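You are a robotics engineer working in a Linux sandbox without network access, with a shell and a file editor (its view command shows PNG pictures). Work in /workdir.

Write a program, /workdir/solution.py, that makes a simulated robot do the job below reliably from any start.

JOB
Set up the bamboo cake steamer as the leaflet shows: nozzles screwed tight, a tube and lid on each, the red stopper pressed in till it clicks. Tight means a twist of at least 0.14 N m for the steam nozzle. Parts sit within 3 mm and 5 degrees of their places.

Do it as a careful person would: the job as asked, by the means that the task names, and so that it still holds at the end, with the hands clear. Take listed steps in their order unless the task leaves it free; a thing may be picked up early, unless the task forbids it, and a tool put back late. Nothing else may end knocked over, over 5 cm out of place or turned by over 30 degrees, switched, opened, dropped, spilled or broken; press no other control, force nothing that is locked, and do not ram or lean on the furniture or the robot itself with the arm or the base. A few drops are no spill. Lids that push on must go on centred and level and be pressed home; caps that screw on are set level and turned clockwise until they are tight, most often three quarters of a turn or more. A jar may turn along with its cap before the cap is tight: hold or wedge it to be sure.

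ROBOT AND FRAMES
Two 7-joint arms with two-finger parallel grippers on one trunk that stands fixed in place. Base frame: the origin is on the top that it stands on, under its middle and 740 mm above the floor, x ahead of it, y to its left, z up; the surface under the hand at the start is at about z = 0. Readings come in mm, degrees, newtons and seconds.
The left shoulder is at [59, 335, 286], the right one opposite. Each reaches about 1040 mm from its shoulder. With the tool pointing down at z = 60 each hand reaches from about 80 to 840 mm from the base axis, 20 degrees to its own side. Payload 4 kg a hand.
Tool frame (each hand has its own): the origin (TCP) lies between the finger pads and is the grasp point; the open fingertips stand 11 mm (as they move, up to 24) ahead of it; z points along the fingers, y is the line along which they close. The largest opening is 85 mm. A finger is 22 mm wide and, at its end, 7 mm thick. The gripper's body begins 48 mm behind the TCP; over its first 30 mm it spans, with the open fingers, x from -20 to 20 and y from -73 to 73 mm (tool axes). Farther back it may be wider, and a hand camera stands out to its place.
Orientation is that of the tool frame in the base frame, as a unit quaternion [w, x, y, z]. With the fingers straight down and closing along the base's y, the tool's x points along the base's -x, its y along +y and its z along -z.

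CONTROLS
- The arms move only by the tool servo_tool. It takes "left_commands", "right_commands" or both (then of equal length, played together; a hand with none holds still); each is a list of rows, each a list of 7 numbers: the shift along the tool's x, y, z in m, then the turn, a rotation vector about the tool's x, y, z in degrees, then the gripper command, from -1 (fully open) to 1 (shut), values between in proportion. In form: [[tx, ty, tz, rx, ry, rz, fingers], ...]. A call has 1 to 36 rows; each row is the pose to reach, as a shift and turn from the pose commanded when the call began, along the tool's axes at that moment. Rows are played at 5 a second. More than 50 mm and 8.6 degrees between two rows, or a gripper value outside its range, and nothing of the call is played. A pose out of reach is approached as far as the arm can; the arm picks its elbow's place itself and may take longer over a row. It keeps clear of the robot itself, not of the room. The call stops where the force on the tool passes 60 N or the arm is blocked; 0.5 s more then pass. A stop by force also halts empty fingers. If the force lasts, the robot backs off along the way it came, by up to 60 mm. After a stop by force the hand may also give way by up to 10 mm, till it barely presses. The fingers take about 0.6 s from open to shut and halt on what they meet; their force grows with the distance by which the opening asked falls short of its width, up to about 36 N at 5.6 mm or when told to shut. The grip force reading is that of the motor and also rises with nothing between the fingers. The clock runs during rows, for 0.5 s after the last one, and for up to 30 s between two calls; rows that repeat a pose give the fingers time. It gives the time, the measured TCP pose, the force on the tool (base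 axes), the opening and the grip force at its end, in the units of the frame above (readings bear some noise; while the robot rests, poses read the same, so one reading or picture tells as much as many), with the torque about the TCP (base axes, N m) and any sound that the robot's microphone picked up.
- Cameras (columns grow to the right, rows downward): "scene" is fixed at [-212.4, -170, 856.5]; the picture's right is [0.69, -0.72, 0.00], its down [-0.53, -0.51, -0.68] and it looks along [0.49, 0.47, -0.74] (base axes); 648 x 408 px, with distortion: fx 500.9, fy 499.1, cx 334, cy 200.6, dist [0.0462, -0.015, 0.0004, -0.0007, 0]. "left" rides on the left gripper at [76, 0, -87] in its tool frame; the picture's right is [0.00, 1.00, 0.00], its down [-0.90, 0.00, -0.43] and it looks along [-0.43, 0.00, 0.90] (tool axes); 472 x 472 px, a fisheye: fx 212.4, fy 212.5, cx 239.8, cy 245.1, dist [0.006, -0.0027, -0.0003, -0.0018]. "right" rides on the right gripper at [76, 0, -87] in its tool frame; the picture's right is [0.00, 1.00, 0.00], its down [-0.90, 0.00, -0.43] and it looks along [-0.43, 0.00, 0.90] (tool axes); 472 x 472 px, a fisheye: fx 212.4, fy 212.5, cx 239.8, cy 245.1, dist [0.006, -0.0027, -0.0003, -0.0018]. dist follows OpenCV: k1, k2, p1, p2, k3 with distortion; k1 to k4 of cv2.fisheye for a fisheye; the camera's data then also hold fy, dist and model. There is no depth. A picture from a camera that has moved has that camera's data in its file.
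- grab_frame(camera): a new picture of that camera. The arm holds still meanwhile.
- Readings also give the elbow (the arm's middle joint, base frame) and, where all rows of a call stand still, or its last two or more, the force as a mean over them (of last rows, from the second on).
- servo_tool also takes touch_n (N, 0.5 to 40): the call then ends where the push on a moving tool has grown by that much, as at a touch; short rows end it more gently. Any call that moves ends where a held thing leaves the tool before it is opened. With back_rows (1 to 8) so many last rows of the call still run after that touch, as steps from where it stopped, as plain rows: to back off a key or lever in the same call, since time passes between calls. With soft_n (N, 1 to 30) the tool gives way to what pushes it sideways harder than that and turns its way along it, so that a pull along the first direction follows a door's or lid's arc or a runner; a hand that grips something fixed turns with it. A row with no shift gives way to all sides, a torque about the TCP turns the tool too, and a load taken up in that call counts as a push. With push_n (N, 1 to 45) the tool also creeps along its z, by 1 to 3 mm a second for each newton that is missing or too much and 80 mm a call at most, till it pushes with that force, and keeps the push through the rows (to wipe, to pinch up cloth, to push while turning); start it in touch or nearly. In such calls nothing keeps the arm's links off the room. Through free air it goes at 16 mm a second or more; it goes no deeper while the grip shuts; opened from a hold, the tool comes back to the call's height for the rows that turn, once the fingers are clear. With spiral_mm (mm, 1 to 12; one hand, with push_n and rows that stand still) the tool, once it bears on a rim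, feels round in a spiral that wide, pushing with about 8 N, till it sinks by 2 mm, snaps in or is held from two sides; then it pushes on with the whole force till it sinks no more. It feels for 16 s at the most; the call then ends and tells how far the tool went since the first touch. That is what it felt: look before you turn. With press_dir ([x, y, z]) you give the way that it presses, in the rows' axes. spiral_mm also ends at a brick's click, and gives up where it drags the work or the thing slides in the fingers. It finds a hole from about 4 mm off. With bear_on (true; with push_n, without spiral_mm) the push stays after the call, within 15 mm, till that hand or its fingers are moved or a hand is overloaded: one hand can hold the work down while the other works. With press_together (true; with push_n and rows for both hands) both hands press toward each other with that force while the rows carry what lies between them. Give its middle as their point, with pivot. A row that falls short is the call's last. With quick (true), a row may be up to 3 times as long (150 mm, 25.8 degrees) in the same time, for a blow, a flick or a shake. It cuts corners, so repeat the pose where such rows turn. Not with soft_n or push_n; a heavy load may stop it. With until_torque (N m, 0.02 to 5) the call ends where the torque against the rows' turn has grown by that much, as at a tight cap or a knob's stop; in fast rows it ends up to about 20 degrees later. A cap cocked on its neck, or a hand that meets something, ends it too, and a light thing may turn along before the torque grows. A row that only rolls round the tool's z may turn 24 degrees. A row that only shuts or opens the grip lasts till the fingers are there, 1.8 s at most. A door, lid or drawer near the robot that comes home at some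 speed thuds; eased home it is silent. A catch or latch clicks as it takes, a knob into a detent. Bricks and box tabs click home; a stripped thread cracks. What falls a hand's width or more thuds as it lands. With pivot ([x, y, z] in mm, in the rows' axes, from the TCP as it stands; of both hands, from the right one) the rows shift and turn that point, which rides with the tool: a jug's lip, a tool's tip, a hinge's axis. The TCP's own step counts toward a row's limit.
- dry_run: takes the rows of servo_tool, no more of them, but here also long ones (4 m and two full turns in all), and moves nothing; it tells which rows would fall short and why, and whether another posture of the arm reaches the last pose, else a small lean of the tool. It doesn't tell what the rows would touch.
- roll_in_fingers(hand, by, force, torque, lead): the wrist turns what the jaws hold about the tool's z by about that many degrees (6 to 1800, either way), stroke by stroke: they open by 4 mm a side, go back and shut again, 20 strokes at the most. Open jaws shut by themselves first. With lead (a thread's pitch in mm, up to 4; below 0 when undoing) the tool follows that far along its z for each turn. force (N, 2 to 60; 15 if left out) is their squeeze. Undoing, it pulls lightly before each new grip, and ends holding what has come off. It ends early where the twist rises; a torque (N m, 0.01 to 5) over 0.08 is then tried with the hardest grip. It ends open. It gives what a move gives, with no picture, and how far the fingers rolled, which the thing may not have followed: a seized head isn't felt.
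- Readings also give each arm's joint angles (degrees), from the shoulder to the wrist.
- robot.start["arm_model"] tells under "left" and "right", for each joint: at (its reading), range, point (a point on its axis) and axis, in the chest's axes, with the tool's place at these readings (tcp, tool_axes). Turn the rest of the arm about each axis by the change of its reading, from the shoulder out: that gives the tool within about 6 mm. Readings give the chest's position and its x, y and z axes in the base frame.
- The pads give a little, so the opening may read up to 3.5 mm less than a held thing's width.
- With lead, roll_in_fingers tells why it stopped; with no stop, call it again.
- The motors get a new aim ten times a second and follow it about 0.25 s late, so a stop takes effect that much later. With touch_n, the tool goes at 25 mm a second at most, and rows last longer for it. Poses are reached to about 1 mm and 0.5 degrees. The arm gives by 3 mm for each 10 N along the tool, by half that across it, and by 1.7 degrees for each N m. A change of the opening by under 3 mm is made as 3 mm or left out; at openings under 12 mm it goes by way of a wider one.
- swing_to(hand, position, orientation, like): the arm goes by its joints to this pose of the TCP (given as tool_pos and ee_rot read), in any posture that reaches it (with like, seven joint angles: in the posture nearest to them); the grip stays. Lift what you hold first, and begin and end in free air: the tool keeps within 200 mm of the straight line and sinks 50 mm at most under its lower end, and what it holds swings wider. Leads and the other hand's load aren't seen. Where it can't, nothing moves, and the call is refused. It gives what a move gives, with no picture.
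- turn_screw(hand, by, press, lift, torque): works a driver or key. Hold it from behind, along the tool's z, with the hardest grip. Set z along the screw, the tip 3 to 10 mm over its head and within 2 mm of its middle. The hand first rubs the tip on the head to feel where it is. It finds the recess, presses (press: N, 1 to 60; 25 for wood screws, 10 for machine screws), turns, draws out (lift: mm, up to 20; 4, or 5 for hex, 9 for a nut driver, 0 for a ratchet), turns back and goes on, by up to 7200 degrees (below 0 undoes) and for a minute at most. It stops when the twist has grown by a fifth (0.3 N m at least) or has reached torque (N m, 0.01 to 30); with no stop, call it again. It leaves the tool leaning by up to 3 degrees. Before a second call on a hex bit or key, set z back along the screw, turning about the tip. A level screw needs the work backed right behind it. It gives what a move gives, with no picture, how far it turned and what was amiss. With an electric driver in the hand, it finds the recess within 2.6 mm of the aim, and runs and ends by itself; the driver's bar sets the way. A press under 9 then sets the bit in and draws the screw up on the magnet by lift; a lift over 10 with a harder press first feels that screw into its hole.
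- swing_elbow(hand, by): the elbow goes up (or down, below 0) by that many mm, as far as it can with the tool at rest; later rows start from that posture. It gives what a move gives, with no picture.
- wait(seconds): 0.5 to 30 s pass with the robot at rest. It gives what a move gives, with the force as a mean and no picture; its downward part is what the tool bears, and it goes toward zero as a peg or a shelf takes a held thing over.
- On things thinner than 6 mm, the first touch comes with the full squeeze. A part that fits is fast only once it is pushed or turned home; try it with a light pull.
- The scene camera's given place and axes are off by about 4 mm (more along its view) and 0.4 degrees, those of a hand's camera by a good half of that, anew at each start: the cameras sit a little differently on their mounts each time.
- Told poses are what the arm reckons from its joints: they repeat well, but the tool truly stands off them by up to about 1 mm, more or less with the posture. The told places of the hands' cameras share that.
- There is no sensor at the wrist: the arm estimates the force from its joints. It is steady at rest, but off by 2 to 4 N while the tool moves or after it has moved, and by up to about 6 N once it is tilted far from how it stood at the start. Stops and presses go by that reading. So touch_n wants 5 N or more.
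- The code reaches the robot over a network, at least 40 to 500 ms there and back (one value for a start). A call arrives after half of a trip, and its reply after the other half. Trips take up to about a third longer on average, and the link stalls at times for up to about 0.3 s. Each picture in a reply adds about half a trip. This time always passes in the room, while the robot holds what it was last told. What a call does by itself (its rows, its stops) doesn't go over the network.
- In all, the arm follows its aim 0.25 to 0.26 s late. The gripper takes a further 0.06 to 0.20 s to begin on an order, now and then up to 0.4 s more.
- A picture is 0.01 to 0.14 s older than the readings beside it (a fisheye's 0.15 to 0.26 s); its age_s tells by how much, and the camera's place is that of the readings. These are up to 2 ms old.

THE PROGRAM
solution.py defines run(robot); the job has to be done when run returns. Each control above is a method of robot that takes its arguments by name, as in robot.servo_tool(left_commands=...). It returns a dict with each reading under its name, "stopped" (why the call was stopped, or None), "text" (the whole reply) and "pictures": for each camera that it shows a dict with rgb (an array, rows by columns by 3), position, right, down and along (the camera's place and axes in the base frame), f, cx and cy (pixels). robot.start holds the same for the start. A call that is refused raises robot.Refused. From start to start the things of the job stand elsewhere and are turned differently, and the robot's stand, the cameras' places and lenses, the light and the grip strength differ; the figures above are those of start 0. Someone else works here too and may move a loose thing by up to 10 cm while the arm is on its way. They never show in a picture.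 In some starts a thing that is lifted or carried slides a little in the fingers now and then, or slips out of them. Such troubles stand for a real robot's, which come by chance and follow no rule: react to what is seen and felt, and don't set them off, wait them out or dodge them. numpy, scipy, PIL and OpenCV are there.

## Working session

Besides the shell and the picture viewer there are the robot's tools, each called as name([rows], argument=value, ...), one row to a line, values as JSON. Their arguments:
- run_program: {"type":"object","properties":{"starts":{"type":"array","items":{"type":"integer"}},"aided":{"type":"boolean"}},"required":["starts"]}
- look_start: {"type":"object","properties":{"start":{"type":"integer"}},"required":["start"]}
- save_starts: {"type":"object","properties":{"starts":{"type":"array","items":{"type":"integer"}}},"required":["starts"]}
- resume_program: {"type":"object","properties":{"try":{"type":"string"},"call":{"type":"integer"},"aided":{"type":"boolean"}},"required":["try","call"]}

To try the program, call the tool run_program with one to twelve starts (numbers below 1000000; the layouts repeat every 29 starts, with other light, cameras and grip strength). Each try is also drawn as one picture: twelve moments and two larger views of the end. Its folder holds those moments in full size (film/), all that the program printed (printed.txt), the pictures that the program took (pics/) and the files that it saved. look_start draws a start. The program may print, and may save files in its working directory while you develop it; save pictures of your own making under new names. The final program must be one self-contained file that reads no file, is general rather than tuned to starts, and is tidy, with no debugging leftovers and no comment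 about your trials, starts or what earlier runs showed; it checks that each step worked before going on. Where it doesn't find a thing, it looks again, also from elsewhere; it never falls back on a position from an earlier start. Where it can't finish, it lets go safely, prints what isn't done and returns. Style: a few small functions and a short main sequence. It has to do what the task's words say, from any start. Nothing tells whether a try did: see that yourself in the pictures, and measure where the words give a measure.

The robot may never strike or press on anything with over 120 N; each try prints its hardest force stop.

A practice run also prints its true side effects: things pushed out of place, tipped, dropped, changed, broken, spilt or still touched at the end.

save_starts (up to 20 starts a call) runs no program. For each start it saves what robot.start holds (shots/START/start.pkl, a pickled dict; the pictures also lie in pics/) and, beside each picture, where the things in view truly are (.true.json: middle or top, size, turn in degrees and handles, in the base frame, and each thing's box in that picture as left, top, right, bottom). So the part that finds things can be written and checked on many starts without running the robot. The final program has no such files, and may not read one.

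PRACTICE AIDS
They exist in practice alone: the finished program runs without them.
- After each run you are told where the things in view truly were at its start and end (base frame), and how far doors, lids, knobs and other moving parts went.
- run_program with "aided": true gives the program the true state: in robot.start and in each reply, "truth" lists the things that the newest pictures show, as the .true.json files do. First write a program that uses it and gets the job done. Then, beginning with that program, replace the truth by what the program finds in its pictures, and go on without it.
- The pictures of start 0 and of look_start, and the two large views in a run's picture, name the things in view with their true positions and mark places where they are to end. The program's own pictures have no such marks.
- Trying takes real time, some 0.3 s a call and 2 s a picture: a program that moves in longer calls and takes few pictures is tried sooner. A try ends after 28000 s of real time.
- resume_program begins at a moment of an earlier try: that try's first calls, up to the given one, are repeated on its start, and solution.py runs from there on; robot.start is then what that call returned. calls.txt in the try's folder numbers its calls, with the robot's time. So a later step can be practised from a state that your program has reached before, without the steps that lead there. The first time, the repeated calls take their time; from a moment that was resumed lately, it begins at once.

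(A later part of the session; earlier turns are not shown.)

```bash
cd /workdir; cat src/e_skills.py dev.py
```

```text
# ---------------------------------------------------------------- looking round

def survey(cell, kinds):
    """Looks from one place after another until the chest and all parts of these kinds are found."""
    for arm, (bearing, radius) in product(cell.arms, ((35, 370), (-10, 330), (-60, 330), (-25, 520), (70, 330))):
        if cell.lacks(kinds):
            arm.go(arm.outpost(bearing, radius, 300))
            cell.note(arm.look())


def calibrate(arm):
    """Finds how the hand's camera truly sits, and where the chest is, by looking at it from four sides."""
    cell = arm.cell
    spot = min((cell.top(seat).foot for seat in range(4)), key=lambda foot: abs(gap(foot, arm.shoulder) - 450))
    poses = [np.r_[spot[:2], 175, bearing_of(spot - arm.shoulder) + roll, 0] for roll in (-120, -40, 40, 120)]
    if any(arm.joints(pose) is None for pose in poses):
        return
    marks = []
    for pose in poses:
        arm.go(pose)
        view = arm.look()
        cell.note(view)
        found = {seat: sight(view, cell.top(seat), 20) for seat in range(4) if view.shows(cell.top(seat))}
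        marks += [(view, seat, part.middle[2], view.project(part.middle)) for seat, part in found.items() if part]

    def misses(values):
        return np.concatenate([view.mount(values[3:]).project(along_chest(cell.chest + values[:3], SEATS[seat], z)) - pixel
                               for view, seat, z, pixel in marks] + [values[3:] / (8, 8, 8, 1, 1, 1)])

    fit = least_squares(misses, np.zeros(9), loss="soft_l1", f_scale=0.3) if len(marks) > 5 else None
    if fit is None or np.percentile(np.abs(fit.fun), 75) > 1:
        find_chest_again(arm)
    cell.chest, arm.camera_error = cell.chest + fit.x[:3], fit.x[3:]


def find_chest_again(arm):
    """Looks for the chest from high over where it was, and gives up the present attempt."""
    cell = arm.cell
    way = along_chest(cell.chest, 0, 0) - arm.shoulder
    arm.go(arm.outpost(arm.sign * bearing_of(way), np.clip(np.hypot(*way[:2]) - 40, 300, 560), 330))
    chest = find_chest(arm.look(), cell.tops())
    cell.chest = cell.chest if chest is None else chest
    raise Setback("the chest is not where it was")


def look_over(arm, seat):
    """Looks at a seat from just above, and tells whether what should be on top of it is home there."""
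    expected = arm.cell.top(seat)
    view = arm.look()
    found = sight(view, expected, 8)
    return found is not None and gap(found.foot, expected.foot) < 2.5


# ---------------------------------------------------------------- picking and placing

def spread(kind):
    return KINDS[kind].width + 22


def hover(part):
    """How far above its grip the hand looks at a part."""
    return (max(60, 115 - part.at(KINDS[part.kind].grip)[2] - 12),)


def seat_stance(arm, held, seat):
    """The cost and the pose of setting a held part on a seat, and the way from there to where the hand looks."""
    top, kind = arm.cell.top(seat), held.kind
    away = (top.at(top.length)[2] - KINDS[kind].set_on + 22, 45)
    if abs(held.lean) > 14:
        return np.inf, None, away
    return *arm.stance(held, arm.cell.seated(seat, kind, KINDS[kind].set_on), spread(kind), away), away


def best_grip(cell, part, seat, leans):
    """The best way to take a part, best of all straight on to its seat: (cost, arm, held, pose)."""
    ways = []
    for arm, lean in product(cell.arms, leans):
        held = grip_on(part.kind, lean)
        cost, pose = arm.stance(held, part.moved([0, 0, 4 * bool(part.lean)]), spread(part.kind), hover(part))
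        if pose is not None:
            cost += 2 * abs(lean) + min(seat_stance(arm, held, seat)[0], 300) + 15 * arm.is_at(arm.parking, 30)
            ways.append((cost, arm, held, pose))
    return min(ways, key=lambda way: way[0], default=(np.inf, None, None, None))


def choose(cell, kind, seat):
    """The next part of a kind, from right to left, with the way to take it."""
    for _ in range(2):
        for part in sorted((part for part in cell.loose if part.kind == kind), key=lambda part: part.middle[1]):
            leans = (-60, -50, -40, 40, 50, 60, 70) if part.lean else (0, -10, 10, -20, 20, -30, 30, -40, 40, 50)
            cost, *way = best_grip(cell, part, seat, leans)
            if cost < np.inf:
                return part, *way
        cell.lost = kind
        survey(cell, [kind])
    raise Unfinished(f"no {kind} is found within reach")


def pick(cell, kind, seat):
    part, arm, held, pose = choose(cell, kind, seat)
    arm.asked_opening = spread(kind)
    arm.go(raised(pose, *hover(part)))
    view = arm.look()
    cell.forget(part)
    cell.note(view)
    near = next((other for other in cell.loose if gap(other.middle, part.middle) < 35), part)
    exact = sight(view, near, 12)
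    if exact is None or (exact.kind, exact.lean) != (kind, part.lean) or gap(exact.middle, part.middle) > 20:
        raise Setback(f"the {kind} is not as it was seen")
    pose = pose_for(held, exact.moved([0, 0, 4 * bool(part.lean)]), pose[3] + wrap(exact.bearing - part.bearing))
    if arm.follow([raised(pose, *hover(part)), pose], touch_n=9):
        raise Setback("the fingers met something")
    arm.set_fingers(0)
    cell.forget(part)
    pose = arm.pose()
    arm.held = Part(kind, (exact.foot - pose[:3]) @ turn(*pose[3:]) * (1, 0, 1), held.lean)
    arm.check_hold()
    return arm


def measure_hold(arm, view):
    """Measures how the held part sits in the fingers. Tells how far it has slid."""
    def model(values):
        return arm.held.moved([values[0], 0, values[1]], lean=values[2])

    values, quality = fit_edges(view, lambda values: model(values).carried(view.pose), (3, 4, 4), (8, 5, 3, 2))
    slid = np.linalg.norm(model(values).points() - arm.held.points(), axis=1).max() if quality > 0.3 else np.inf
    arm.held = model(values) if 2.5 < slid < np.inf else arm.held
    return slid


def let_go(arm, rise):
    """Opens the fingers and draws the hand up."""
    kind, arm.held = arm.held.kind, None
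    arm.set_fingers(spread(kind))
    arm.follow([raised(arm.pose(), rise)])


def free_spots(arm, seat):
    """Bare places on the table, those on the way to a seat first."""
    cell = arm.cell
    spots = np.array(list(product(range(120, 560, 25), range(-600, 601, 25), [0.0])))
    beside, _ = distances(spots, np.array([row for row in cell.obstacles(arm) if row[6] > 0]))
    ring = 40 * np.array([heading(yaw) for yaw in range(0, 360, 30)])
    spots = sorted(spots[beside.min(axis=1) > 50], key=lambda spot: gap(spot, cell.top(seat).foot) + gap(spot, arm.pose()))
    return (spot for spot in spots if any(view.share("table", spot + ring) > 0.9 for view in cell.views))


def set_down(arm, seat):
    """Stands the held part on the table where it can be taken straight and brought to its seat."""
    cell, kind = arm.cell, arm.held.kind
    measure_hold(arm, arm.look())
    held = arm.held.moved(0, lean=np.clip(arm.held.lean, -45, 55) - arm.held.lean)
    for spot in free_spots(arm, seat):
        part = Part(kind, spot)
        cost, pose = arm.stance(held, part, spread(kind), (60,))
        if cost < 80 and best_grip(cell, part, seat, (0, -10, 10))[0] < 200:
            arm.go(raised(pose, 25))
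            arm.follow([raised(pose, -10)], touch_n=6)
            arm.check_hold()
            let_go(arm, 80)
            cell.loose.append(part)
            return
    raise Unfinished(f"there is no free place to stand the {kind}")


def insert(arm, seat):
    """Lowers the held part on to its seat and lets go. Tells whether it went on."""
    cell, kind = arm.cell, arm.held.kind
    _, pose, away = seat_stance(arm, arm.held, seat)
    if pose is None:
        return False
    arm.go(raised(pose, *away))
    view = arm.look()
    found = sight(view, cell.top(seat), 20)
    if found is None:
        find_chest_again(arm)
    cell.chest[:2] += (found.foot - cell.top(seat).foot)[:2]
    if measure_hold(arm, view) > 8:
        return False
    pose = pose_for(arm.held, cell.seated(seat, kind, KINDS[kind].set_on), pose[3])
    arm.follow([raised(pose, away[0]), raised(pose, away[0] - 15)])
    arm.follow([raised(pose, away[0] - 16)])
    arm.check_hold()
    arm.follow([raised(pose, -6)], touch_n=7)
    arm.check_hold()
    if arm.pose()[2] > pose[2] + 3:
        arm.follow([raised(pose, away[0])])
        return False
    return True


# ---------------------------------------------------------------- making fast

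def press_stopper(arm):
    """Presses the stopper down with the shut fingertips, ever harder, until it clicks."""
    cell, stopper = arm.cell, arm.cell.top(0)
    tips = [Part("stopper", (0, 0, -24) - stopper.length * turn(0, lean)[:, 2], lean) for lean in (0, -10, 10)]
    _, pose = min((arm.stance(held, stopper, 0, (30,)) for held in tips), key=lambda way: way[0])
    arm.asked_opening = 0
    arm.go(raised(pose, 20))
    arm.follow([raised(pose, -6)], touch_n=6)
    for force in (20, 33, 45):
        if force == 20 or "snap" not in cell.heard:
            arm.servo([arm.pose()] * 6, push_n=force)
    arm.asked_opening = spread("stopper")
    arm.follow([raised(pose, 10), raised(pose, 45)])


def screw_nozzle(arm, seat):
    """Turns the nozzle on a seat clockwise until it is tight."""
    cell = arm.cell
    _, pose = arm.stance(grip_on("nozzle", 0), cell.seated(seat, "nozzle", 87), 45, (60,))
    arm.asked_opening = 45
    arm.follow([pose])
    for _ in range(3):
        reply = cell.call("roll_in_fingers", hand=arm.side, by=1300, force=20, torque=0.25, lead=1.5)
        if "rose to" in reply["text"]:
            break
    arm.set_fingers(spread("nozzle"))
    arm.follow([raised(arm.pose(), 60)])


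def recover(cell):
    """After a setback: draws the working hand up and looks at what is below it."""
    for arm in cell.arms:
        if not arm.is_at(arm.parking, 30):
            if not arm.held:
                arm.set_fingers(max(arm.read("opening"), 60))
            arm.follow([raised(arm.pose(), max(260 - arm.pose()[2], 0))])
            cell.note(arm.look())


def fit(cell, kind, seat):
    """Brings a part of a kind to a seat and makes it fast there."""
    for _ in range(ATTEMPTS):
        try:
            arm = next((arm for arm in cell.arms if arm.held), None) or pick(cell, kind, seat)
            cell.heard = ""
            if not insert(arm, seat):
                set_down(arm, seat)
                continue
            cell.stacks[seat].append(kind)
            let_go(arm, 0 if kind == "nozzle" else 30 if kind == "stopper" else 60)
            if kind == "stopper":
                press_stopper(arm)
            if kind == "nozzle":
                screw_nozzle(arm, seat)
            look_over(arm, seat)
            cell.lost = None
            return
        except Setback as setback:
            print(f"{kind}: {setback}")
            recover(cell)
    raise Unfinished(f"the {kind} does not go on")


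def run(robot):
    cell = Cell(robot)
    for arm in cell.arms:
        cell.note(arm.view(robot.start["pictures"][arm.side]))
    for arm in cell.arms:
        arm.swing(arm.parking)
    survey(cell, KINDS)
    for arm in cell.arms:
        calibrate(arm)
    studs = sorted((1, 2, 3), key=lambda seat: cell.top(seat).foot[1])
    for kind, seat in [("stopper", 0), *product(("nozzle", "tube", "lid"), studs)]:
        fit(cell, kind, seat)
    for arm in cell.arms:
        arm.go(arm.parking)


# ======================= dev hooks
import time as _time, traceback as _tb
np.set_printoptions(precision=1, suppress=True, linewidth=200)
_BASE = {'stopped', 'text', 'clock', 'pictures', 'truth', 'chest position', 'chest axes'}
_S = dict(n=0, t0=_time.time(), truth=None)
_NAME = {'tube': 'bamboo tube', 'lid': 'tube lid', 'nozzle': 'steam nozzle', 'stopper': 'filler stopper'}
_call = Cell.call
def _dcall(self, control, **kw):
    _S['n'] += 1
    if _S['n'] > 900 or self.readings['clock'] > 1500: raise SystemExit('budget')
    r = _call(self, control, **kw)
    side = kw.get('hand') or kw.get('camera') or ('left' if 'left_commands' in kw else 'right')
    if control == 'grab_frame':
        _S['truth'] = r.get('truth'); print(f"  #{_S['n']} pic {side}")
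    elif control != 'wait':
        arm = self.arms[side == 'right']
        ex = {k: v for k, v in r.items() if k not in _BASE and not k.startswith(('left_', 'right_', 'stopped in')) and 'joints allow' not in k}
        opt = {k: (len(v) if k.endswith('commands') else v) for k, v in kw.items() if k not in ('hand', 'position', 'orientation', 'like')}
        print(f"  #{_S['n']} {r['clock']} {side[0]} {control[:7]} {' '.join(f'{k[:5]}={v}' for k, v in opt.items())} {arm.pose()} F{arm.read('contact_force')} Tz{arm.read('wrist_torque')[2]:.2f} o{arm.read('opening')} J{arm.read('joint angles').round().astype(int)} {(r['stopped'] or '')[:90]} {ex or ''}")
    return r
Cell.call = _dcall
def _true(kind, at):
    for t in _S['truth'] or []:
        if t['name'] == _NAME.get(kind) and gap(t['centre'], at) < 30: return f"true {t['centre']} tilt {t['tilt']} z {t['foot_top_z']}"
    return ''
_fit_edges, _match, _sight = fit_edges, match, sight
def fit_edges(*a):
    r = _fit_edges(*a); _S['fe'] = r; return r
def match(*a):
    r = _match(*a); _S['m'] = r[0]; return r
def sight(view, part, *a):
    r = _sight(view, part, *a)
    print(f"    sight {part.kind} at {part.middle} score {_S['m']:.2f} q {_S['fe'][1]:.2f} ->", r and (r.middle - part.middle), r and (r.lean, round(r.bearing)), _true(part.kind, part.middle))
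    return r
def _wrapf(name, show):
    f = globals()[name]
    def g(*a):
        t = _time.process_time(); r = f(*a); print(f"    {name}: {show(r, *a)} cpu {_time.process_time() - t:.1f}"); return r
    globals()[name] = g
_wrapf('measure_hold', lambda r, arm, view: f"slid {r:.1f} values {_S['fe'][0]} q {_S['fe'][1]:.2f} held {arm.held.foot} {arm.held.lean:.0f} model {arm.held.carried(view.pose).middle} {_true(arm.held.kind, view.pose)}")
_wrapf('calibrate', lambda r, arm: f"{arm.side} err {arm.camera_error.round(2).tolist()} chest {arm.cell.chest}")
_wrapf('choose', lambda r, *a: f"{r[0].kind} {r[0].middle} lean {r[0].lean} {r[1].side} held lean {r[2].lean} pose {r[3]}")
_wrapf('find_parts', lambda r, *a: [(p.kind, *p.middle[:2].round().astype(int).tolist(), *([p.lean, p.bearing] if p.lean else [])) for p in r])
_wrapf('look_over', lambda r, *a: r)
_wrapf('insert', lambda r, *a: r)
_fit = fit
def fit(cell, kind, seat):
    print(f"== {kind} seat {seat} clock {cell.readings['clock']} real {_time.time() - _S['t0']:.0f}"); return _fit(cell, kind, seat)
_run = run
def run(robot):
    _S.update(n=0, t0=_time.time())
    try: _run(robot)
    except (Exception, SystemExit): print(_tb.format_exc())
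    print('calls', _S['n'], 'real', round(_time.time() - _S['t0']))
```

```bash
cd /workdir; ls runs runs/011 runs/011/* | head -120; cat dbg.py t8.py; sed -n 1,140p runs/011*/printed.txt | cut -c1-230
```

```text
runs:
003_start0
004_start24
005_start24
006_start24
007_start24
008_start24
009_start24
010_start24
011_start24
from core import *; from data import *
COL=dict(table=(90,60,30),steel=(170,170,170),yellow=(0,220,255),red=(0,0,255),dark=(0,0,0),knob=(255,0,255))
def classes(v):
    im=np.full(v.light.shape+(3,),60,np.uint8)
    for k in ('table','steel','yellow','red','dark','knob'): im[v.masks[k]>0]=COL[k]
    return im
def crop(v,p,size=40,S=6,im=None,parts=None):
    c=np.round(v.project(p.middle)).astype(int); src=v.picture['rgb'][:,:,::-1] if im is None else im
    M=np.float32([[S,0,-(c[0]-size/2)*S+ (S-1)/2*0],[0,S,-(c[1]-size/2)*S]])
    out=cv2.warpAffine(src,M,(size*S,size*S),flags=cv2.INTER_CUBIC if im is None else cv2.INTER_NEAREST)
    for q in parts or []:
        for col,loc,px in v.outlines(q):
            cv2.polylines(out,[np.int32((px@M[:,:2].T+M[:,2])*16)],True,(0,255,0),1,cv2.LINE_AA,4)
    return out
from vis import load
CAM=np.array([[0,1,0],[-.904,0,-.427],[-.427,0,.904]])
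def view_of(f,opening=85,err=np.zeros(6)):
    p=load(f); A=np.array([p[k] for k in('right','down','along')]); R=A.T@CAM; H=R@TO_TOOL
    pose=np.r_[p['position']-R@[76,0,-87],bearing_of(H[:,1])-90,bearing_of((H[2,2],-H[2,0]))]
    return View(p,pose,opening,np.array(err,float))
def grid(ims,cols):
    ims=ims+[ims[0]*0]*(-len(ims)%cols)
    return np.vstack([np.hstack(ims[i:i+cols]) for i in range(0,len(ims),cols)])
from dbg import *
np.set_printoptions(precision=1,suppress=True,linewidth=200)
ER=[1.4,1.0,3.6,.15,-.22,-.2]; ims=[]
for f,k,w,z in(('006_start24/pics/012','stopper',31.7,27.6),('006_start24/pics/047','nozzle',29.1,29.1),('006_start24/pics/075','lid',16.4,39.3),('006_start24/pics/102','tube',41.6,71.2),('011_start24/pics/056','stopper',31.2,36.3),('011_start24/pics/063','stopper',31.2,36.3)):
    v=view_of(f'runs/{f}_right.png',w,ER); held=Part(k,(0,0,-z))
    model=lambda x: held.moved([x[0],0,x[1]],lean=x[2]).carried(v.pose)
    x,q=fit_edges(v,model,(3,4,4),(8,5,3,2)); print(k,x,q); p=model(np.zeros(3))
    n=100 if k!='tube' else 150
    ims.append(cv2.resize(crop(v,p,n,parts=[p]),(460,460),interpolation=cv2.INTER_AREA))
cv2.imwrite('pics/t.png',grid(ims,3))
    find_parts: [('lid', 483, 391), ('nozzle', 280, -24), ('tube', 189, 405), ('tube', 360, 432), ('nozzle', 355, 508), ('lid', 294, -108)] cpu 0.2
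    find_parts: [('nozzle', 274, -28), ('nozzle', 227, 57), ('tube', 417, -203), ('lid', 283, -116), ('lid', 175, -121), ('stopper', 247, 203)] cpu 0.1
  #1 8.7 l swing_t  [363.4 542.2 299.9  35.1  -0.1] F[ 1.5 -0.2  0.1] Tz0.13 o85.3 J[-35  10   0  98   0  73   0]  
  #2 16.1 r swing_t  [ 362.8 -542.6  300.1  -35.2   -0.1] F[-0.1 -0.1  1.7] Tz-0.09 o85.3 J[-34   9   1  98   0  73   0]  
  #3 20.8 l servo_t left_=20 [401.6 305.3 241.2 -67.6   0.1] F[0.4 0.9 0.7] Tz-0.03 o85.3 J[-16  10 -23 109   5  62  58]  
  #4 25.1 l servo_t left_=18 [ 437.5   95.4  176.6 -151.8   -0.3] F[0.  1.3 0.3] Tz-0.01 o85.3 J[  4  33 -42  97  25  60  98]  
  #5 26.7 l swing_e by=100 [ 437.3   95.2  177.  -151.6   -0.2] F[-0.3  0.7  0.5] Tz0.05 o85.3 J[ 17  28 -22  98  12  56 109]  {'left hand out of reach, approached as far as the arm can': 'row 1'}
  #7 pic left
    find_parts: [('stopper', 255, 201), ('nozzle', 231, 63), ('lid', 290, -109)] cpu 0.1
    sight neck at [427.2  21.8  86.8] score 0.99 q 1.00 -> [-0.1  0.2  0. ] (0.0, 19) 
    sight stud at [436.6  95.2  87. ] score 1.00 q 1.00 -> [ 0.2 -0.7  0. ] (0.0, 19) 
  #8 31.8 l servo_t left_=14 [436.7  95.4 175.2 -72.2  -0. ] F[0.1 1.4 0.1] Tz-0.02 o85.3 J[30 26 -3 99  2 55 39]  
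  #10 pic left
    find_parts: [('lid', 290, -111), ('nozzle', 232, 62), ('lid', 183, -114), ('nozzle', 277, -24)] cpu 0.2
    sight neck at [427.2  21.8  86.8] score 1.00 q 1.00 -> [ 0.1 -1.   0. ] (0.0, -16) 
    sight stud at [436.6  95.2  87. ] score 1.00 q 1.00 -> [ 0.4 -1.4  0. ] (0.0, 29) 
    sight stud at [447.  176.5  87. ] score 1.00 q 1.00 -> [ 0.9 -3.   0. ] (0.0, 32) 
  #11 37.1 l servo_t left_=14 [436.3  95.6 175.1   8.1  -0.1] F[-0.4  0.4  0.9] Tz0.14 o85.3 J[ 44  26  18 100 -10  56 -31]  
  #13 pic left
    find_parts: [('nozzle', 231, 63), ('tube', 421, -194), ('tube', 362, 427)] cpu 0.2
    sight neck at [427.2  21.8  86.8] score 1.00 q 1.00 -> [ 0.4 -1.5  0. ] (0.0, -22) 
    sight stud at [436.6  95.2  87. ] score 1.00 q 0.81 -> [ 2.3 -1.5  0. ] (0.0, -31) 
    sight stud at [447.  176.5  87. ] score 1.00 q 1.00 -> [ 1.3 -1.7  0. ] (0.0, -36) 
    sight stud at [457.4 257.8  87. ] score 1.00 q 1.00 -> [ 1.6 -2.8  0. ] (0.0, 30) 
  #14 42.4 l servo_t left_=14 [436.1  94.7 174.9  88.1  -0.3] F[ 0.6  1.9 -0.3] Tz-0.08 o85.3 J[  58   30   39   99  -21   59 -100]  
  #15 43.6 l swing_e by=100 [436.3  94.7 175.2  88.1  -0.3] F[ 0.3  1.8 -0.1] Tz0.18 o85.3 J[  54   28   33   99  -17   58 -104]  {'left hand out of reach, approached as far as the arm can': 'row 1'}
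  #17 pic left
    find_parts: [('nozzle', 233, 62), ('stopper', 257, 201)] cpu 0.1
    sight neck at [427.2  21.8  86.8] score 0.99 q 1.00 -> [ 1.4 -0.5  0. ] (0.0, 29) 
    sight stud at [436.6  95.2  87. ] score 1.00 q 1.00 -> [ 1.7 -0.9  0. ] (0.0, -33) 
    sight stud at [447.  176.5  87. ] score 1.00 q 1.00 -> [ 2.2 -1.4  0. ] (0.0, 28) 
    sight stud at [457.4 257.8  87. ] score 1.00 q 1.00 -> [ 2.3 -2.2  0. ] (0.0, -19) 
    calibrate: left err [-0.69, 0.35, -1.15, -0.02, 0.01, -0.02] chest [444.5 146.6 -97.6] cpu 1.2
  #18 50.1 l servo_t left_=20 [362.5 542.3 299.4  35.1   0.1] F[-1.   1.8  0. ] Tz-0.04 o85.3 J[ 1 11 44 99 -8 74 10]  
  #19 51.1 l swing_e by=100 [362.6 541.8 299.5  35.1   0. ] F[-1.   1.8 -0.1] Tz-0.05 o85.3 J[ 1 11 44 99 -8 74 10]  {'left hand out of reach, approached as far as the arm can': 'row 1'}
  #20 55.8 r servo_t right=20 [426.7  22.4 177.5 -76.4   0.1] F[-0.2  0.7  2.4] Tz-0.12 o85.3 J[  34   34  -15   85   10   62 -128]  
  #22 pic right
    find_parts: [('nozzle', 279, -28), ('lid', 291, -116), ('nozzle', 232, 61), ('lid', 180, -119), ('stopper', 255, 204)] cpu 0.1
    sight neck at [427.7  20.7  86.8] score 0.99 q 1.00 -> [ 2.3 -1.9  0. ] (0.0, -22) 
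    sight stud at [437.5  94.1  87. ] score 1.00 q 0.99 -> [ 2.1 -1.   0. ] (0.0, -32) 
    sight stud at [448.4 175.4  87. ] score 1.00 q 0.97 -> [2.1 1.2 0. ] (0.0, -29) 
  #23 61.0 r servo_t right=14 [426.9  20.9 174.3   3.7   0.1] F[ 0.7 -0.5  2.3] Tz0.02 o85.3 J[ 23  39 -35  84  23  65 -59]  
  #24 62.6 r swing_e by=100 [427.5  20.2 174.6   3.7   0. ] F[ 1.5 -0.1  1.9] Tz-0.07 o85.3 J[ 34  35 -16  85  10  62 -48]  {'right hand out of reach, approached as far as the arm can': 'row 1'}
  #26 pic right
    find_parts: [('nozzle', 229, 66), ('tube', 422, -196), ('nozzle', 276, -25)] cpu 0.2
    sight neck at [427.7  20.7  86.8] score 1.00 q 1.00 -> [0.8 1.6 0. ] (0.0, -16) 
    sight stud at [437.5  94.1  87. ] score 1.00 q 0.99 -> [1.3 3.6 0. ] (0.0, -37) 
    sight stud at [448.4 175.4  87. ] score 1.00 q 0.98 -> [1.3 4.7 0. ] (0.0, -34) 
    sight stud at [459.2 256.6  87. ] score 1.00 q 0.98 -> [1.  6.9 0. ] (0.0, -27) 
  #27 67.9 r servo_t right=14 [427.5  21.2 175.6  83.8  -0.2] F[0.8 0.  2.2] Tz-0.15 o85.3 J[ 23  38 -35  84  23  64  21]  
  #28 69.5 r swing_e by=100 [427.1  21.3 175.4  83.7  -0.2] F[-0.2 -0.5  1.4] Tz-0.17 o85.3 J[ 35  35 -14  85   9  62  33]  {'right hand out of reach, approached as far as the arm can': 'row 1'}
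  #30 pic right
    find_parts: [('nozzle', 226, 65), ('nozzle', 272, -24), ('stopper', 250, 204)] cpu 0.1
    sight neck at [427.7  20.7  86.8] score 1.00 q 1.00 -> [-2.3  1.2  0. ] (0.0, -23) 
    sight stud at [437.5  94.1  87. ] score 1.00 q 1.00 -> [-2.1  3.1  0. ] (0.0, -28) 
    sight stud at [448.4 175.4  87. ] score 1.00 q 1.00 -> [-2.1  4.4  0. ] (0.0, 23) 
  #31 74.8 r servo_t right=14 [ 427.9   20.1  175.3 -196.1   -0. ] F[0.2 0.5 1.4] Tz-0.11 o85.3 J[ 24  38 -34  84  22  64 102]  
  #32 76.6 r swing_e by=100 [ 428.    20.3  175.3 -196.1   -0. ] F[ 0.2 -0.2  2.1] Tz-0.04 o85.3 J[ 37  34 -10  85   6  61 115]  {'right hand out of reach, approached as far as the arm can': 'row 1'}
  #34 pic right
    find_parts: [('tube', 416, -201), ('stopper', 250, 201), ('lid', 284, -115), ('nozzle', 225, 61)] cpu 0.1
    sight neck at [427.7  20.7  86.8] score 0.99 q 1.00 -> [-3.2 -1.9  0. ] (0.0, -19) 
    sight stud at [437.5  94.1  87. ] score 1.00 q 1.00 -> [-3.3 -0.9  0. ] (0.0, -13) 
    sight stud at [448.4 175.4  87. ] score 1.00 q 1.00 -> [-4.2 -0.4  0. ] (0.0, 26) 
    sight stud at [459.2 256.6  87. ] score 1.00 q 0.99 -> [-3.9  1.2  0. ] (0.0, 17) 
    calibrate: right err [1.24, 1.81, 3.99, -0.02, -0.24, -0.09] chest [443.7 146.2 -97.4] cpu 1.2
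== stopper seat 0 clock 77.8 real 57
    choose: stopper [249.9 201.1  14.5] lean 0.0 right held lean 0 pose [249.9 201.1  36.  165.   -0. ] cpu 0.3
  #35 81.9 r servo_t right=10 [ 250.3  201.3  113.6 -195.2    0.3] F[ 1.2 -0.2  1.7] Tz-0.25 o54.1 J[65 45 -9 76  8 59 89]  
  #37 pic right
    find_parts: [('stopper', 255, 200), ('nozzle', 232, 61), ('nozzle', 278, -25), ('lid', 290, -112), ('lid', 181, -116)] cpu 0.2
    sight stopper at [254.8 200.2  14.5] score 0.98 q 1.00 -> [0.1 0.4 0. ] (0.0, -16) true [257.0, 201.0, 15.0] tilt 0 z [0.0, 29.0]
  #38 87.9 r servo_t right=4 touch=9 [ 254.1  200.3   36.4 -211.    -0. ] F[ 1.3 -0.5  1.4] Tz-0.07 o54.1 J[67 51 -5 79  5 50 76]  
  #39 89.3 r servo_t right=1 [ 254.5  200.6   36.3 -210.9   -0.3] F[0.1 1.1 1.6] Tz-0.15 o31.2 J[67 51 -5 80  5 49 76]  
  #40 92.2 r servo_t right=11 [ 448.7  -18.8  151.4 -240.1    0.3] F[0.5 0.7 1.2] Tz-0.08 o31.2 J[40 34  1 90 -1 56 82]  
  #42 pic right
    sight neck at [427.3  20.2  86.8] score 0.99 q 1.00 -> [0.2 0.2 0. ] (0.0, -21) 
    measure_hold: slid 6.6 values [-3.4 -5.3  1.2] q 1.00 held [ -4.2   0.  -41.6] 1 model [450.5 -21.9 124.4] true [450.0, -19.0, 130.0] tilt 0 z [115.0, 144.0] cpu 0.0
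  #43 95.0 r servo_t right=3 [ 426.4   23.2  140.9 -240.1   -1.3] F[ 0.7 -0.1  2. ] Tz-0.11 o31.2 J[44 36  2 88 -3 56 79]  
  #44 95.9 r servo_t right=1 [ 425.8   24.1  140.8 -240.2   -1.5] F[0.2 1.2 1.7] Tz-0.10 o31.2 J[44 36  2 88 -3 55 79]  
  #45 97.4 r servo_t right=1 touch=7 [ 426.3   21.9  130.4 -240.    -1.3] F[1.9 0.6 2.1] Tz0.01 o31.2 J[44 36  1 89 -2 54 79] stopped in row 1 (right hand): the force on the tool changed by as much as was asked; the  
  #46 98.3 r servo_t right=1 [ 425.2   24.4  156.1 -240.    -1.2] F[ 1.3 -0.3  1. ] Tz-0.07 o31.2 J[44 35  1 87 -2 58 78]  
    insert: False cpu 0.1
  #48 pic right
    measure_hold: slid 5.4 values [ 3.3  3.8 -1.1] q 0.84 held [ -0.6   0.  -37.8] 0 model [425.3  24.4 133.2] true [426.0, 24.0, 135.0] tilt 1 z [120.0, 150.0] cpu 0.0
  #49 102.1 r servo_t right=7 [ 420.4 -100.    62.1 -269.8   -0. ] F[0.9 1.6 2.1] Tz-0.21 o31.2 J[ 38  36   8 109  -8  36  65]  
  #50 104.3 r servo_t right=1 touch=6 [ 420.7  -98.7   36.1 -269.8   -0. ] F[0.4 0.4 2.6] Tz-0.11 o31.2 J[ 37  39   7 110  -8  32  66] stopped in row 1 (right hand): the force on the tool changed by as much as was asked; the  
  #51 105.9 r servo_t right=1 [ 420.7  -98.7   36.1 -269.8   -0. ] F[0.4 0.6 2. ] Tz-0.09 o54.1 J[ 37  39   7 110  -8  32  66]  
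  #52 107.0 r servo_t right=2 [ 419.6  -99.1  116.3 -269.8   -0.1] F[1.5 0.9 1.7] Tz-0.10 o54.1 J[ 39  29   8 107  -6  43  63]  
    choose: stopper [ 420.  -100.    14.5] lean 0.0 right held lean 0 pose [ 420. -100.   36.   90.    0.] cpu 0.4
  #53 108.6 r servo_t right=3 [ 420.7  -99.9  114.5 -269.8    0.1] F[ 1.6 -0.3  1.8] Tz-0.10 o54.1 J[ 38  30   8 106  -6  44  63]  
  #55 pic right
    find_parts: [('nozzle', 277, -25), ('stopper', 420, -100), ('lid', 288, -112), ('lid', 180, -116), ('tube', 419, -196)] cpu 0.1
    sight stopper at [419.6 -99.9  14.5] score 0.96 q 0.99 -> [ 0.4 -0.3  0. ] (0.0, 17) true [422.0, -100.0, 15.0] tilt 0 z [0.0, 29.0]
  #56 114.6 r servo_t right=5 touch=9 [ 419.4 -100.4   35.5 -253.3   -0.2] F[1.5 1.9 1.4] Tz-0.04 o54.1 J[ 34  39   3 110  -4  32  78]  
  #57 116.0 r servo_t right=1 [ 419.2 -100.5   35.9 -253.2   -0.2] F[ 1.3 -0.4  1.9] Tz0.02 o32.0 J[ 34  39   3 110  -4  32  78]  
  #58 118.1 r servo_t right=7 [ 449.6  -17.8  150.8 -240.1   -0.3] F[ 0.1 -0.8  1.6] Tz-0.17 o32.0 J[39 34  1 89 -1 56 82]  
  #60 pic right
    sight neck at [427.5  20.4  86.8] score 0.99 q 1.00 -> [-0.4 -0.2  0. ] (0.0, -17) 
    measure_hold: slid 6.1 values [-2.8 -4.9  1.5] q 1.00 held [ -3.1   0.  -40.8] 1 model [451.  -20.3 124.6] true [450.0, -18.0, 130.0] tilt 2 z [114.0, 145.0] cpu 0.0
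  #61 120.8 r servo_t right=2 [ 426.2   22.2  139.4 -239.8   -1.1] F[0.6 0.5 2.6] Tz-0.17 o32.0 J[43 36  0 88 -1 56 78]  
  #62 121.6 r servo_t right=1 [ 426.1   21.5  139.8 -239.7   -1.3] F[0.2 1.  1.4] Tz-0.18 o32.0 J[43 36  0 89 -1 55 78]  
  #63 123.1 r servo_t right=1 touch=7 [ 426.3   22.3  131.  -240.3   -1.7] F[0.2 1.  2.5] Tz-0.27 o32.0 J[42 36 -1 89 -2 54 78] stopped in row 1 (right hand): the force on the tool changed by as much as was asked; the  
  #64 124.0 r servo_t right=1 [ 425.3   21.5  155.  -239.7   -1.6] F[0.1 0.  1.8] Tz-0.03 o32.0 J[42 35 -1 87 -1 58 78]  
    insert: False cpu 0.1
  #66 pic right
    measure_hold: slid 5.3 values [ 3.4  3.6 -1.2] q 0.79 held [  0.6   0.  -37.3] 0 model [424.8  22.8 132.3] true [426.0, 22.0, 134.0] tilt 2 z [119.0, 149.0] cpu 0.0
  #67 127.9 r servo_t right=7 [ 420.  -101.1   63.1   89.8   -0.3] F[0.  0.1 0.8] Tz-0.13 o32.0 J[ 37  35   7 110  -7  35  64]  
  #68 130.1 r servo_t right=1 touch=6 [ 419.7 -100.4   36.    89.8   -0.2] F[0.1 0.2 1.3] Tz-0.13 o32.0 J[ 36  39   6 110  -7  31  64] stopped in row 1 (right hand): the force on the tool changed by as much as was asked; the  
  #69 131.5 r servo_t right=1 [ 419.9 -100.2   35.9   89.9    0.2] F[ 0.1 -0.3  2. ] Tz-0.12 o54.3 J[ 36  39   6 110  -7  32  64]  
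  #70 132.5 r servo_t right=2 [ 419.9 -101.2  116.1   89.8   -0.1] F[-0.1 -0.2  1.3] Tz-0.01 o54.3 J[ 37  30   7 107  -5  44  62]  
    choose: stopper [ 420.  -100.    14.5] lean 0.0 right held lean 0 pose [ 420. -100.   36.   90.    0.] cpu 0.4
  #71 134.2 r servo_t right=3 [420.1 -99.5 114.7  90.   -0.1] F[-1.  -1.4  2.7] Tz-0.02 o54.3 J[ 37  30   7 106  -5  44  62]  
  #73 pic right
    find_parts: [('nozzle', 277, -25), ('stopper', 420, -100), ('lid', 179, -117), ('tube', 419, -195), ('lid', 288, -112)] cpu 0.1
    sight stopper at [ 420.1 -100.2   14.5] score 0.95 q 0.99 -> [-0.3 -0.1  0. ] (0.0, -17) true [422.0, -100.0, 15.0] tilt 0 z [0.0, 29.0]
  #74 140.3 r servo_t right=5 touch=9 [ 419.4 -100.8   36.    73.    -0.1] F[0.9 0.  1.3] Tz-0.02 o54.3 J[ 39  39   9 110 -11  32  51]  
  #75 141.8 r servo_t right=1 [ 419.5 -100.7   36.1   73.    -0.1] F[ 0.7 -0.2  1.4] Tz-0.03 o31.2 J[ 39  39   9 110 -11  32  51]  
  #76 143.9 r servo_t right=7 [426.6 -24.5 150.   89.9   0.3] F[0.2 1.6 3. ] Tz-0.07 o31.2 J[45 32  8 94 -5 55 54]  
  #78 pic right
    sight neck at [427.   20.2  86.8] score 1.00 q 0.96 -> [-0.2  0.1  0. ] (0.0, -20) 
    measure_hold: slid 4.9 values [-2.2 -4.   1.2] q 1.00 held [ -2.1   0.  -40.1] 1 model [426.7 -26.7 124.5] true [428.0, -24.0, 128.0] tilt 0 z [114.0, 143.0] cpu 0.0
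  #79 146.5 r servo_t right=2 [ 426.8   22.4  139.5 -269.7   -1.3] F[0.  0.3 0.9] Tz-0.03 o31.2 J[47 36  6 89 -6 55 52]  
  #80 147.4 r servo_t right=1 [427.8  21.4 139.9  89.7  -1.3] F[0.5 0.9 1.4] Tz-0.12 o31.2 J[47 36  7 89 -6 55 51]  
  #81 148.9 r servo_t right=1 touch=7 [427.   20.8 130.2  89.8  -1.1] F[0.1 0.8 2. ] Tz-0.10 o31.2 J[47 36  6 90 -5 53 51] stopped in row 1 (right hand): the force on the tool changed by as much as was asked; the  
  #82 149.8 r servo_t right=1 [426.7  22.2 155.5  89.8  -1.5] F[1.5 0.1 1.4] Tz-0.14 o31.2 J[47 34  6 88 -5 57 51]  
    insert: False cpu 0.1
  #84 pic right
    measure_hold: slid 5.0 values [ 3.5  3.  -1.1] q 0.79 held [  1.7   0.  -37. ] 0 model [426.9  24.1 132.5] true [428.0, 23.0, 133.0] tilt 1 z [118.0, 148.0] cpu 0.0
  #85 153.6 r servo_t right=7 [ 420.3 -102.5   61.6 -269.9   -0.2] F[ 1.  -0.4  0.7] Tz-0.08 o31.2 J[ 36  36   6 109  -6  35  64]  
  #86 155.8 r servo_t right=1 touch=6 [ 419.6 -101.5   36.1 -269.9   -0.2] F[0.3 0.1 2.5] Tz-0.16 o31.2 J[ 35  39   5 110  -6  32  64] stopped in row 1 (right hand): the force on the tool changed by as much as was asked; the  
  #87 157.2 r servo_t right=1 [ 419.6 -101.3   36.2 -269.8    0.1] F[0.1 0.7 3.2] Tz-0.25 o54.1 J[ 36  38   5 110  -6  31  63]  
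  #88 158.2 r servo_t right=2 [ 420.3 -101.5  116.7 -269.9   -0.2] F[1.6 1.  1.7] Tz-0.06 o54.1 J[ 36  30   6 106  -4  44  62]  
    choose: stopper [ 420.  -100.    14.5] lean 0.0 right held lean 0 pose [ 420. -100.   36.   90.    0.] cpu 0.4
  #89 159.9 r servo_t right=3 [ 419.6 -100.1  114.4 -270.     0.2] F[0.3 0.1 2. ] Tz-0.04 o54.1 J[ 37  30   6 106  -4  44  61]  
  #91 pic right
    find_parts: [('nozzle', 277, -25), ('stopper', 419, -101), ('lid', 180, -117), ('lid', 289, -112), ('tube', 419, -196)] cpu 0.1
    sight stopper at [ 419.  -100.9   14.5] score 0.96 q 1.00 -> [0.2 0.5 0. ] (0.0, 16) true [421.0, -101.0, 15.0] tilt 0 z [0.0, 29.0]
  #92 166.0 r servo_t right=5 touch=9 [ 419.3 -100.4   35.9 -254.    -0.2] F[-0.4  1.3  1.2] Tz-0.25 o54.1 J[ 33  39   1 110  -2  32  76]  
  #93 167.4 r servo_t right=1 [ 419.4 -100.4   36.2 -254.    -0.2] F[-0.5  1.1  1.4] Tz-0.26 o31.7 J[ 33  39   1 110  -2  32  76]  
  #94 169.5 r servo_t right=7 [ 448.1  -18.   150.6 -239.7    0.2] F[1.7 0.  1.2] Tz-0.04 o31.7 J[38 34 -2 89  2 56 80]  ls: cannot access 'runs/011': No such file or directory
ls: cannot access 'runs/011/*': No such file or directory
```

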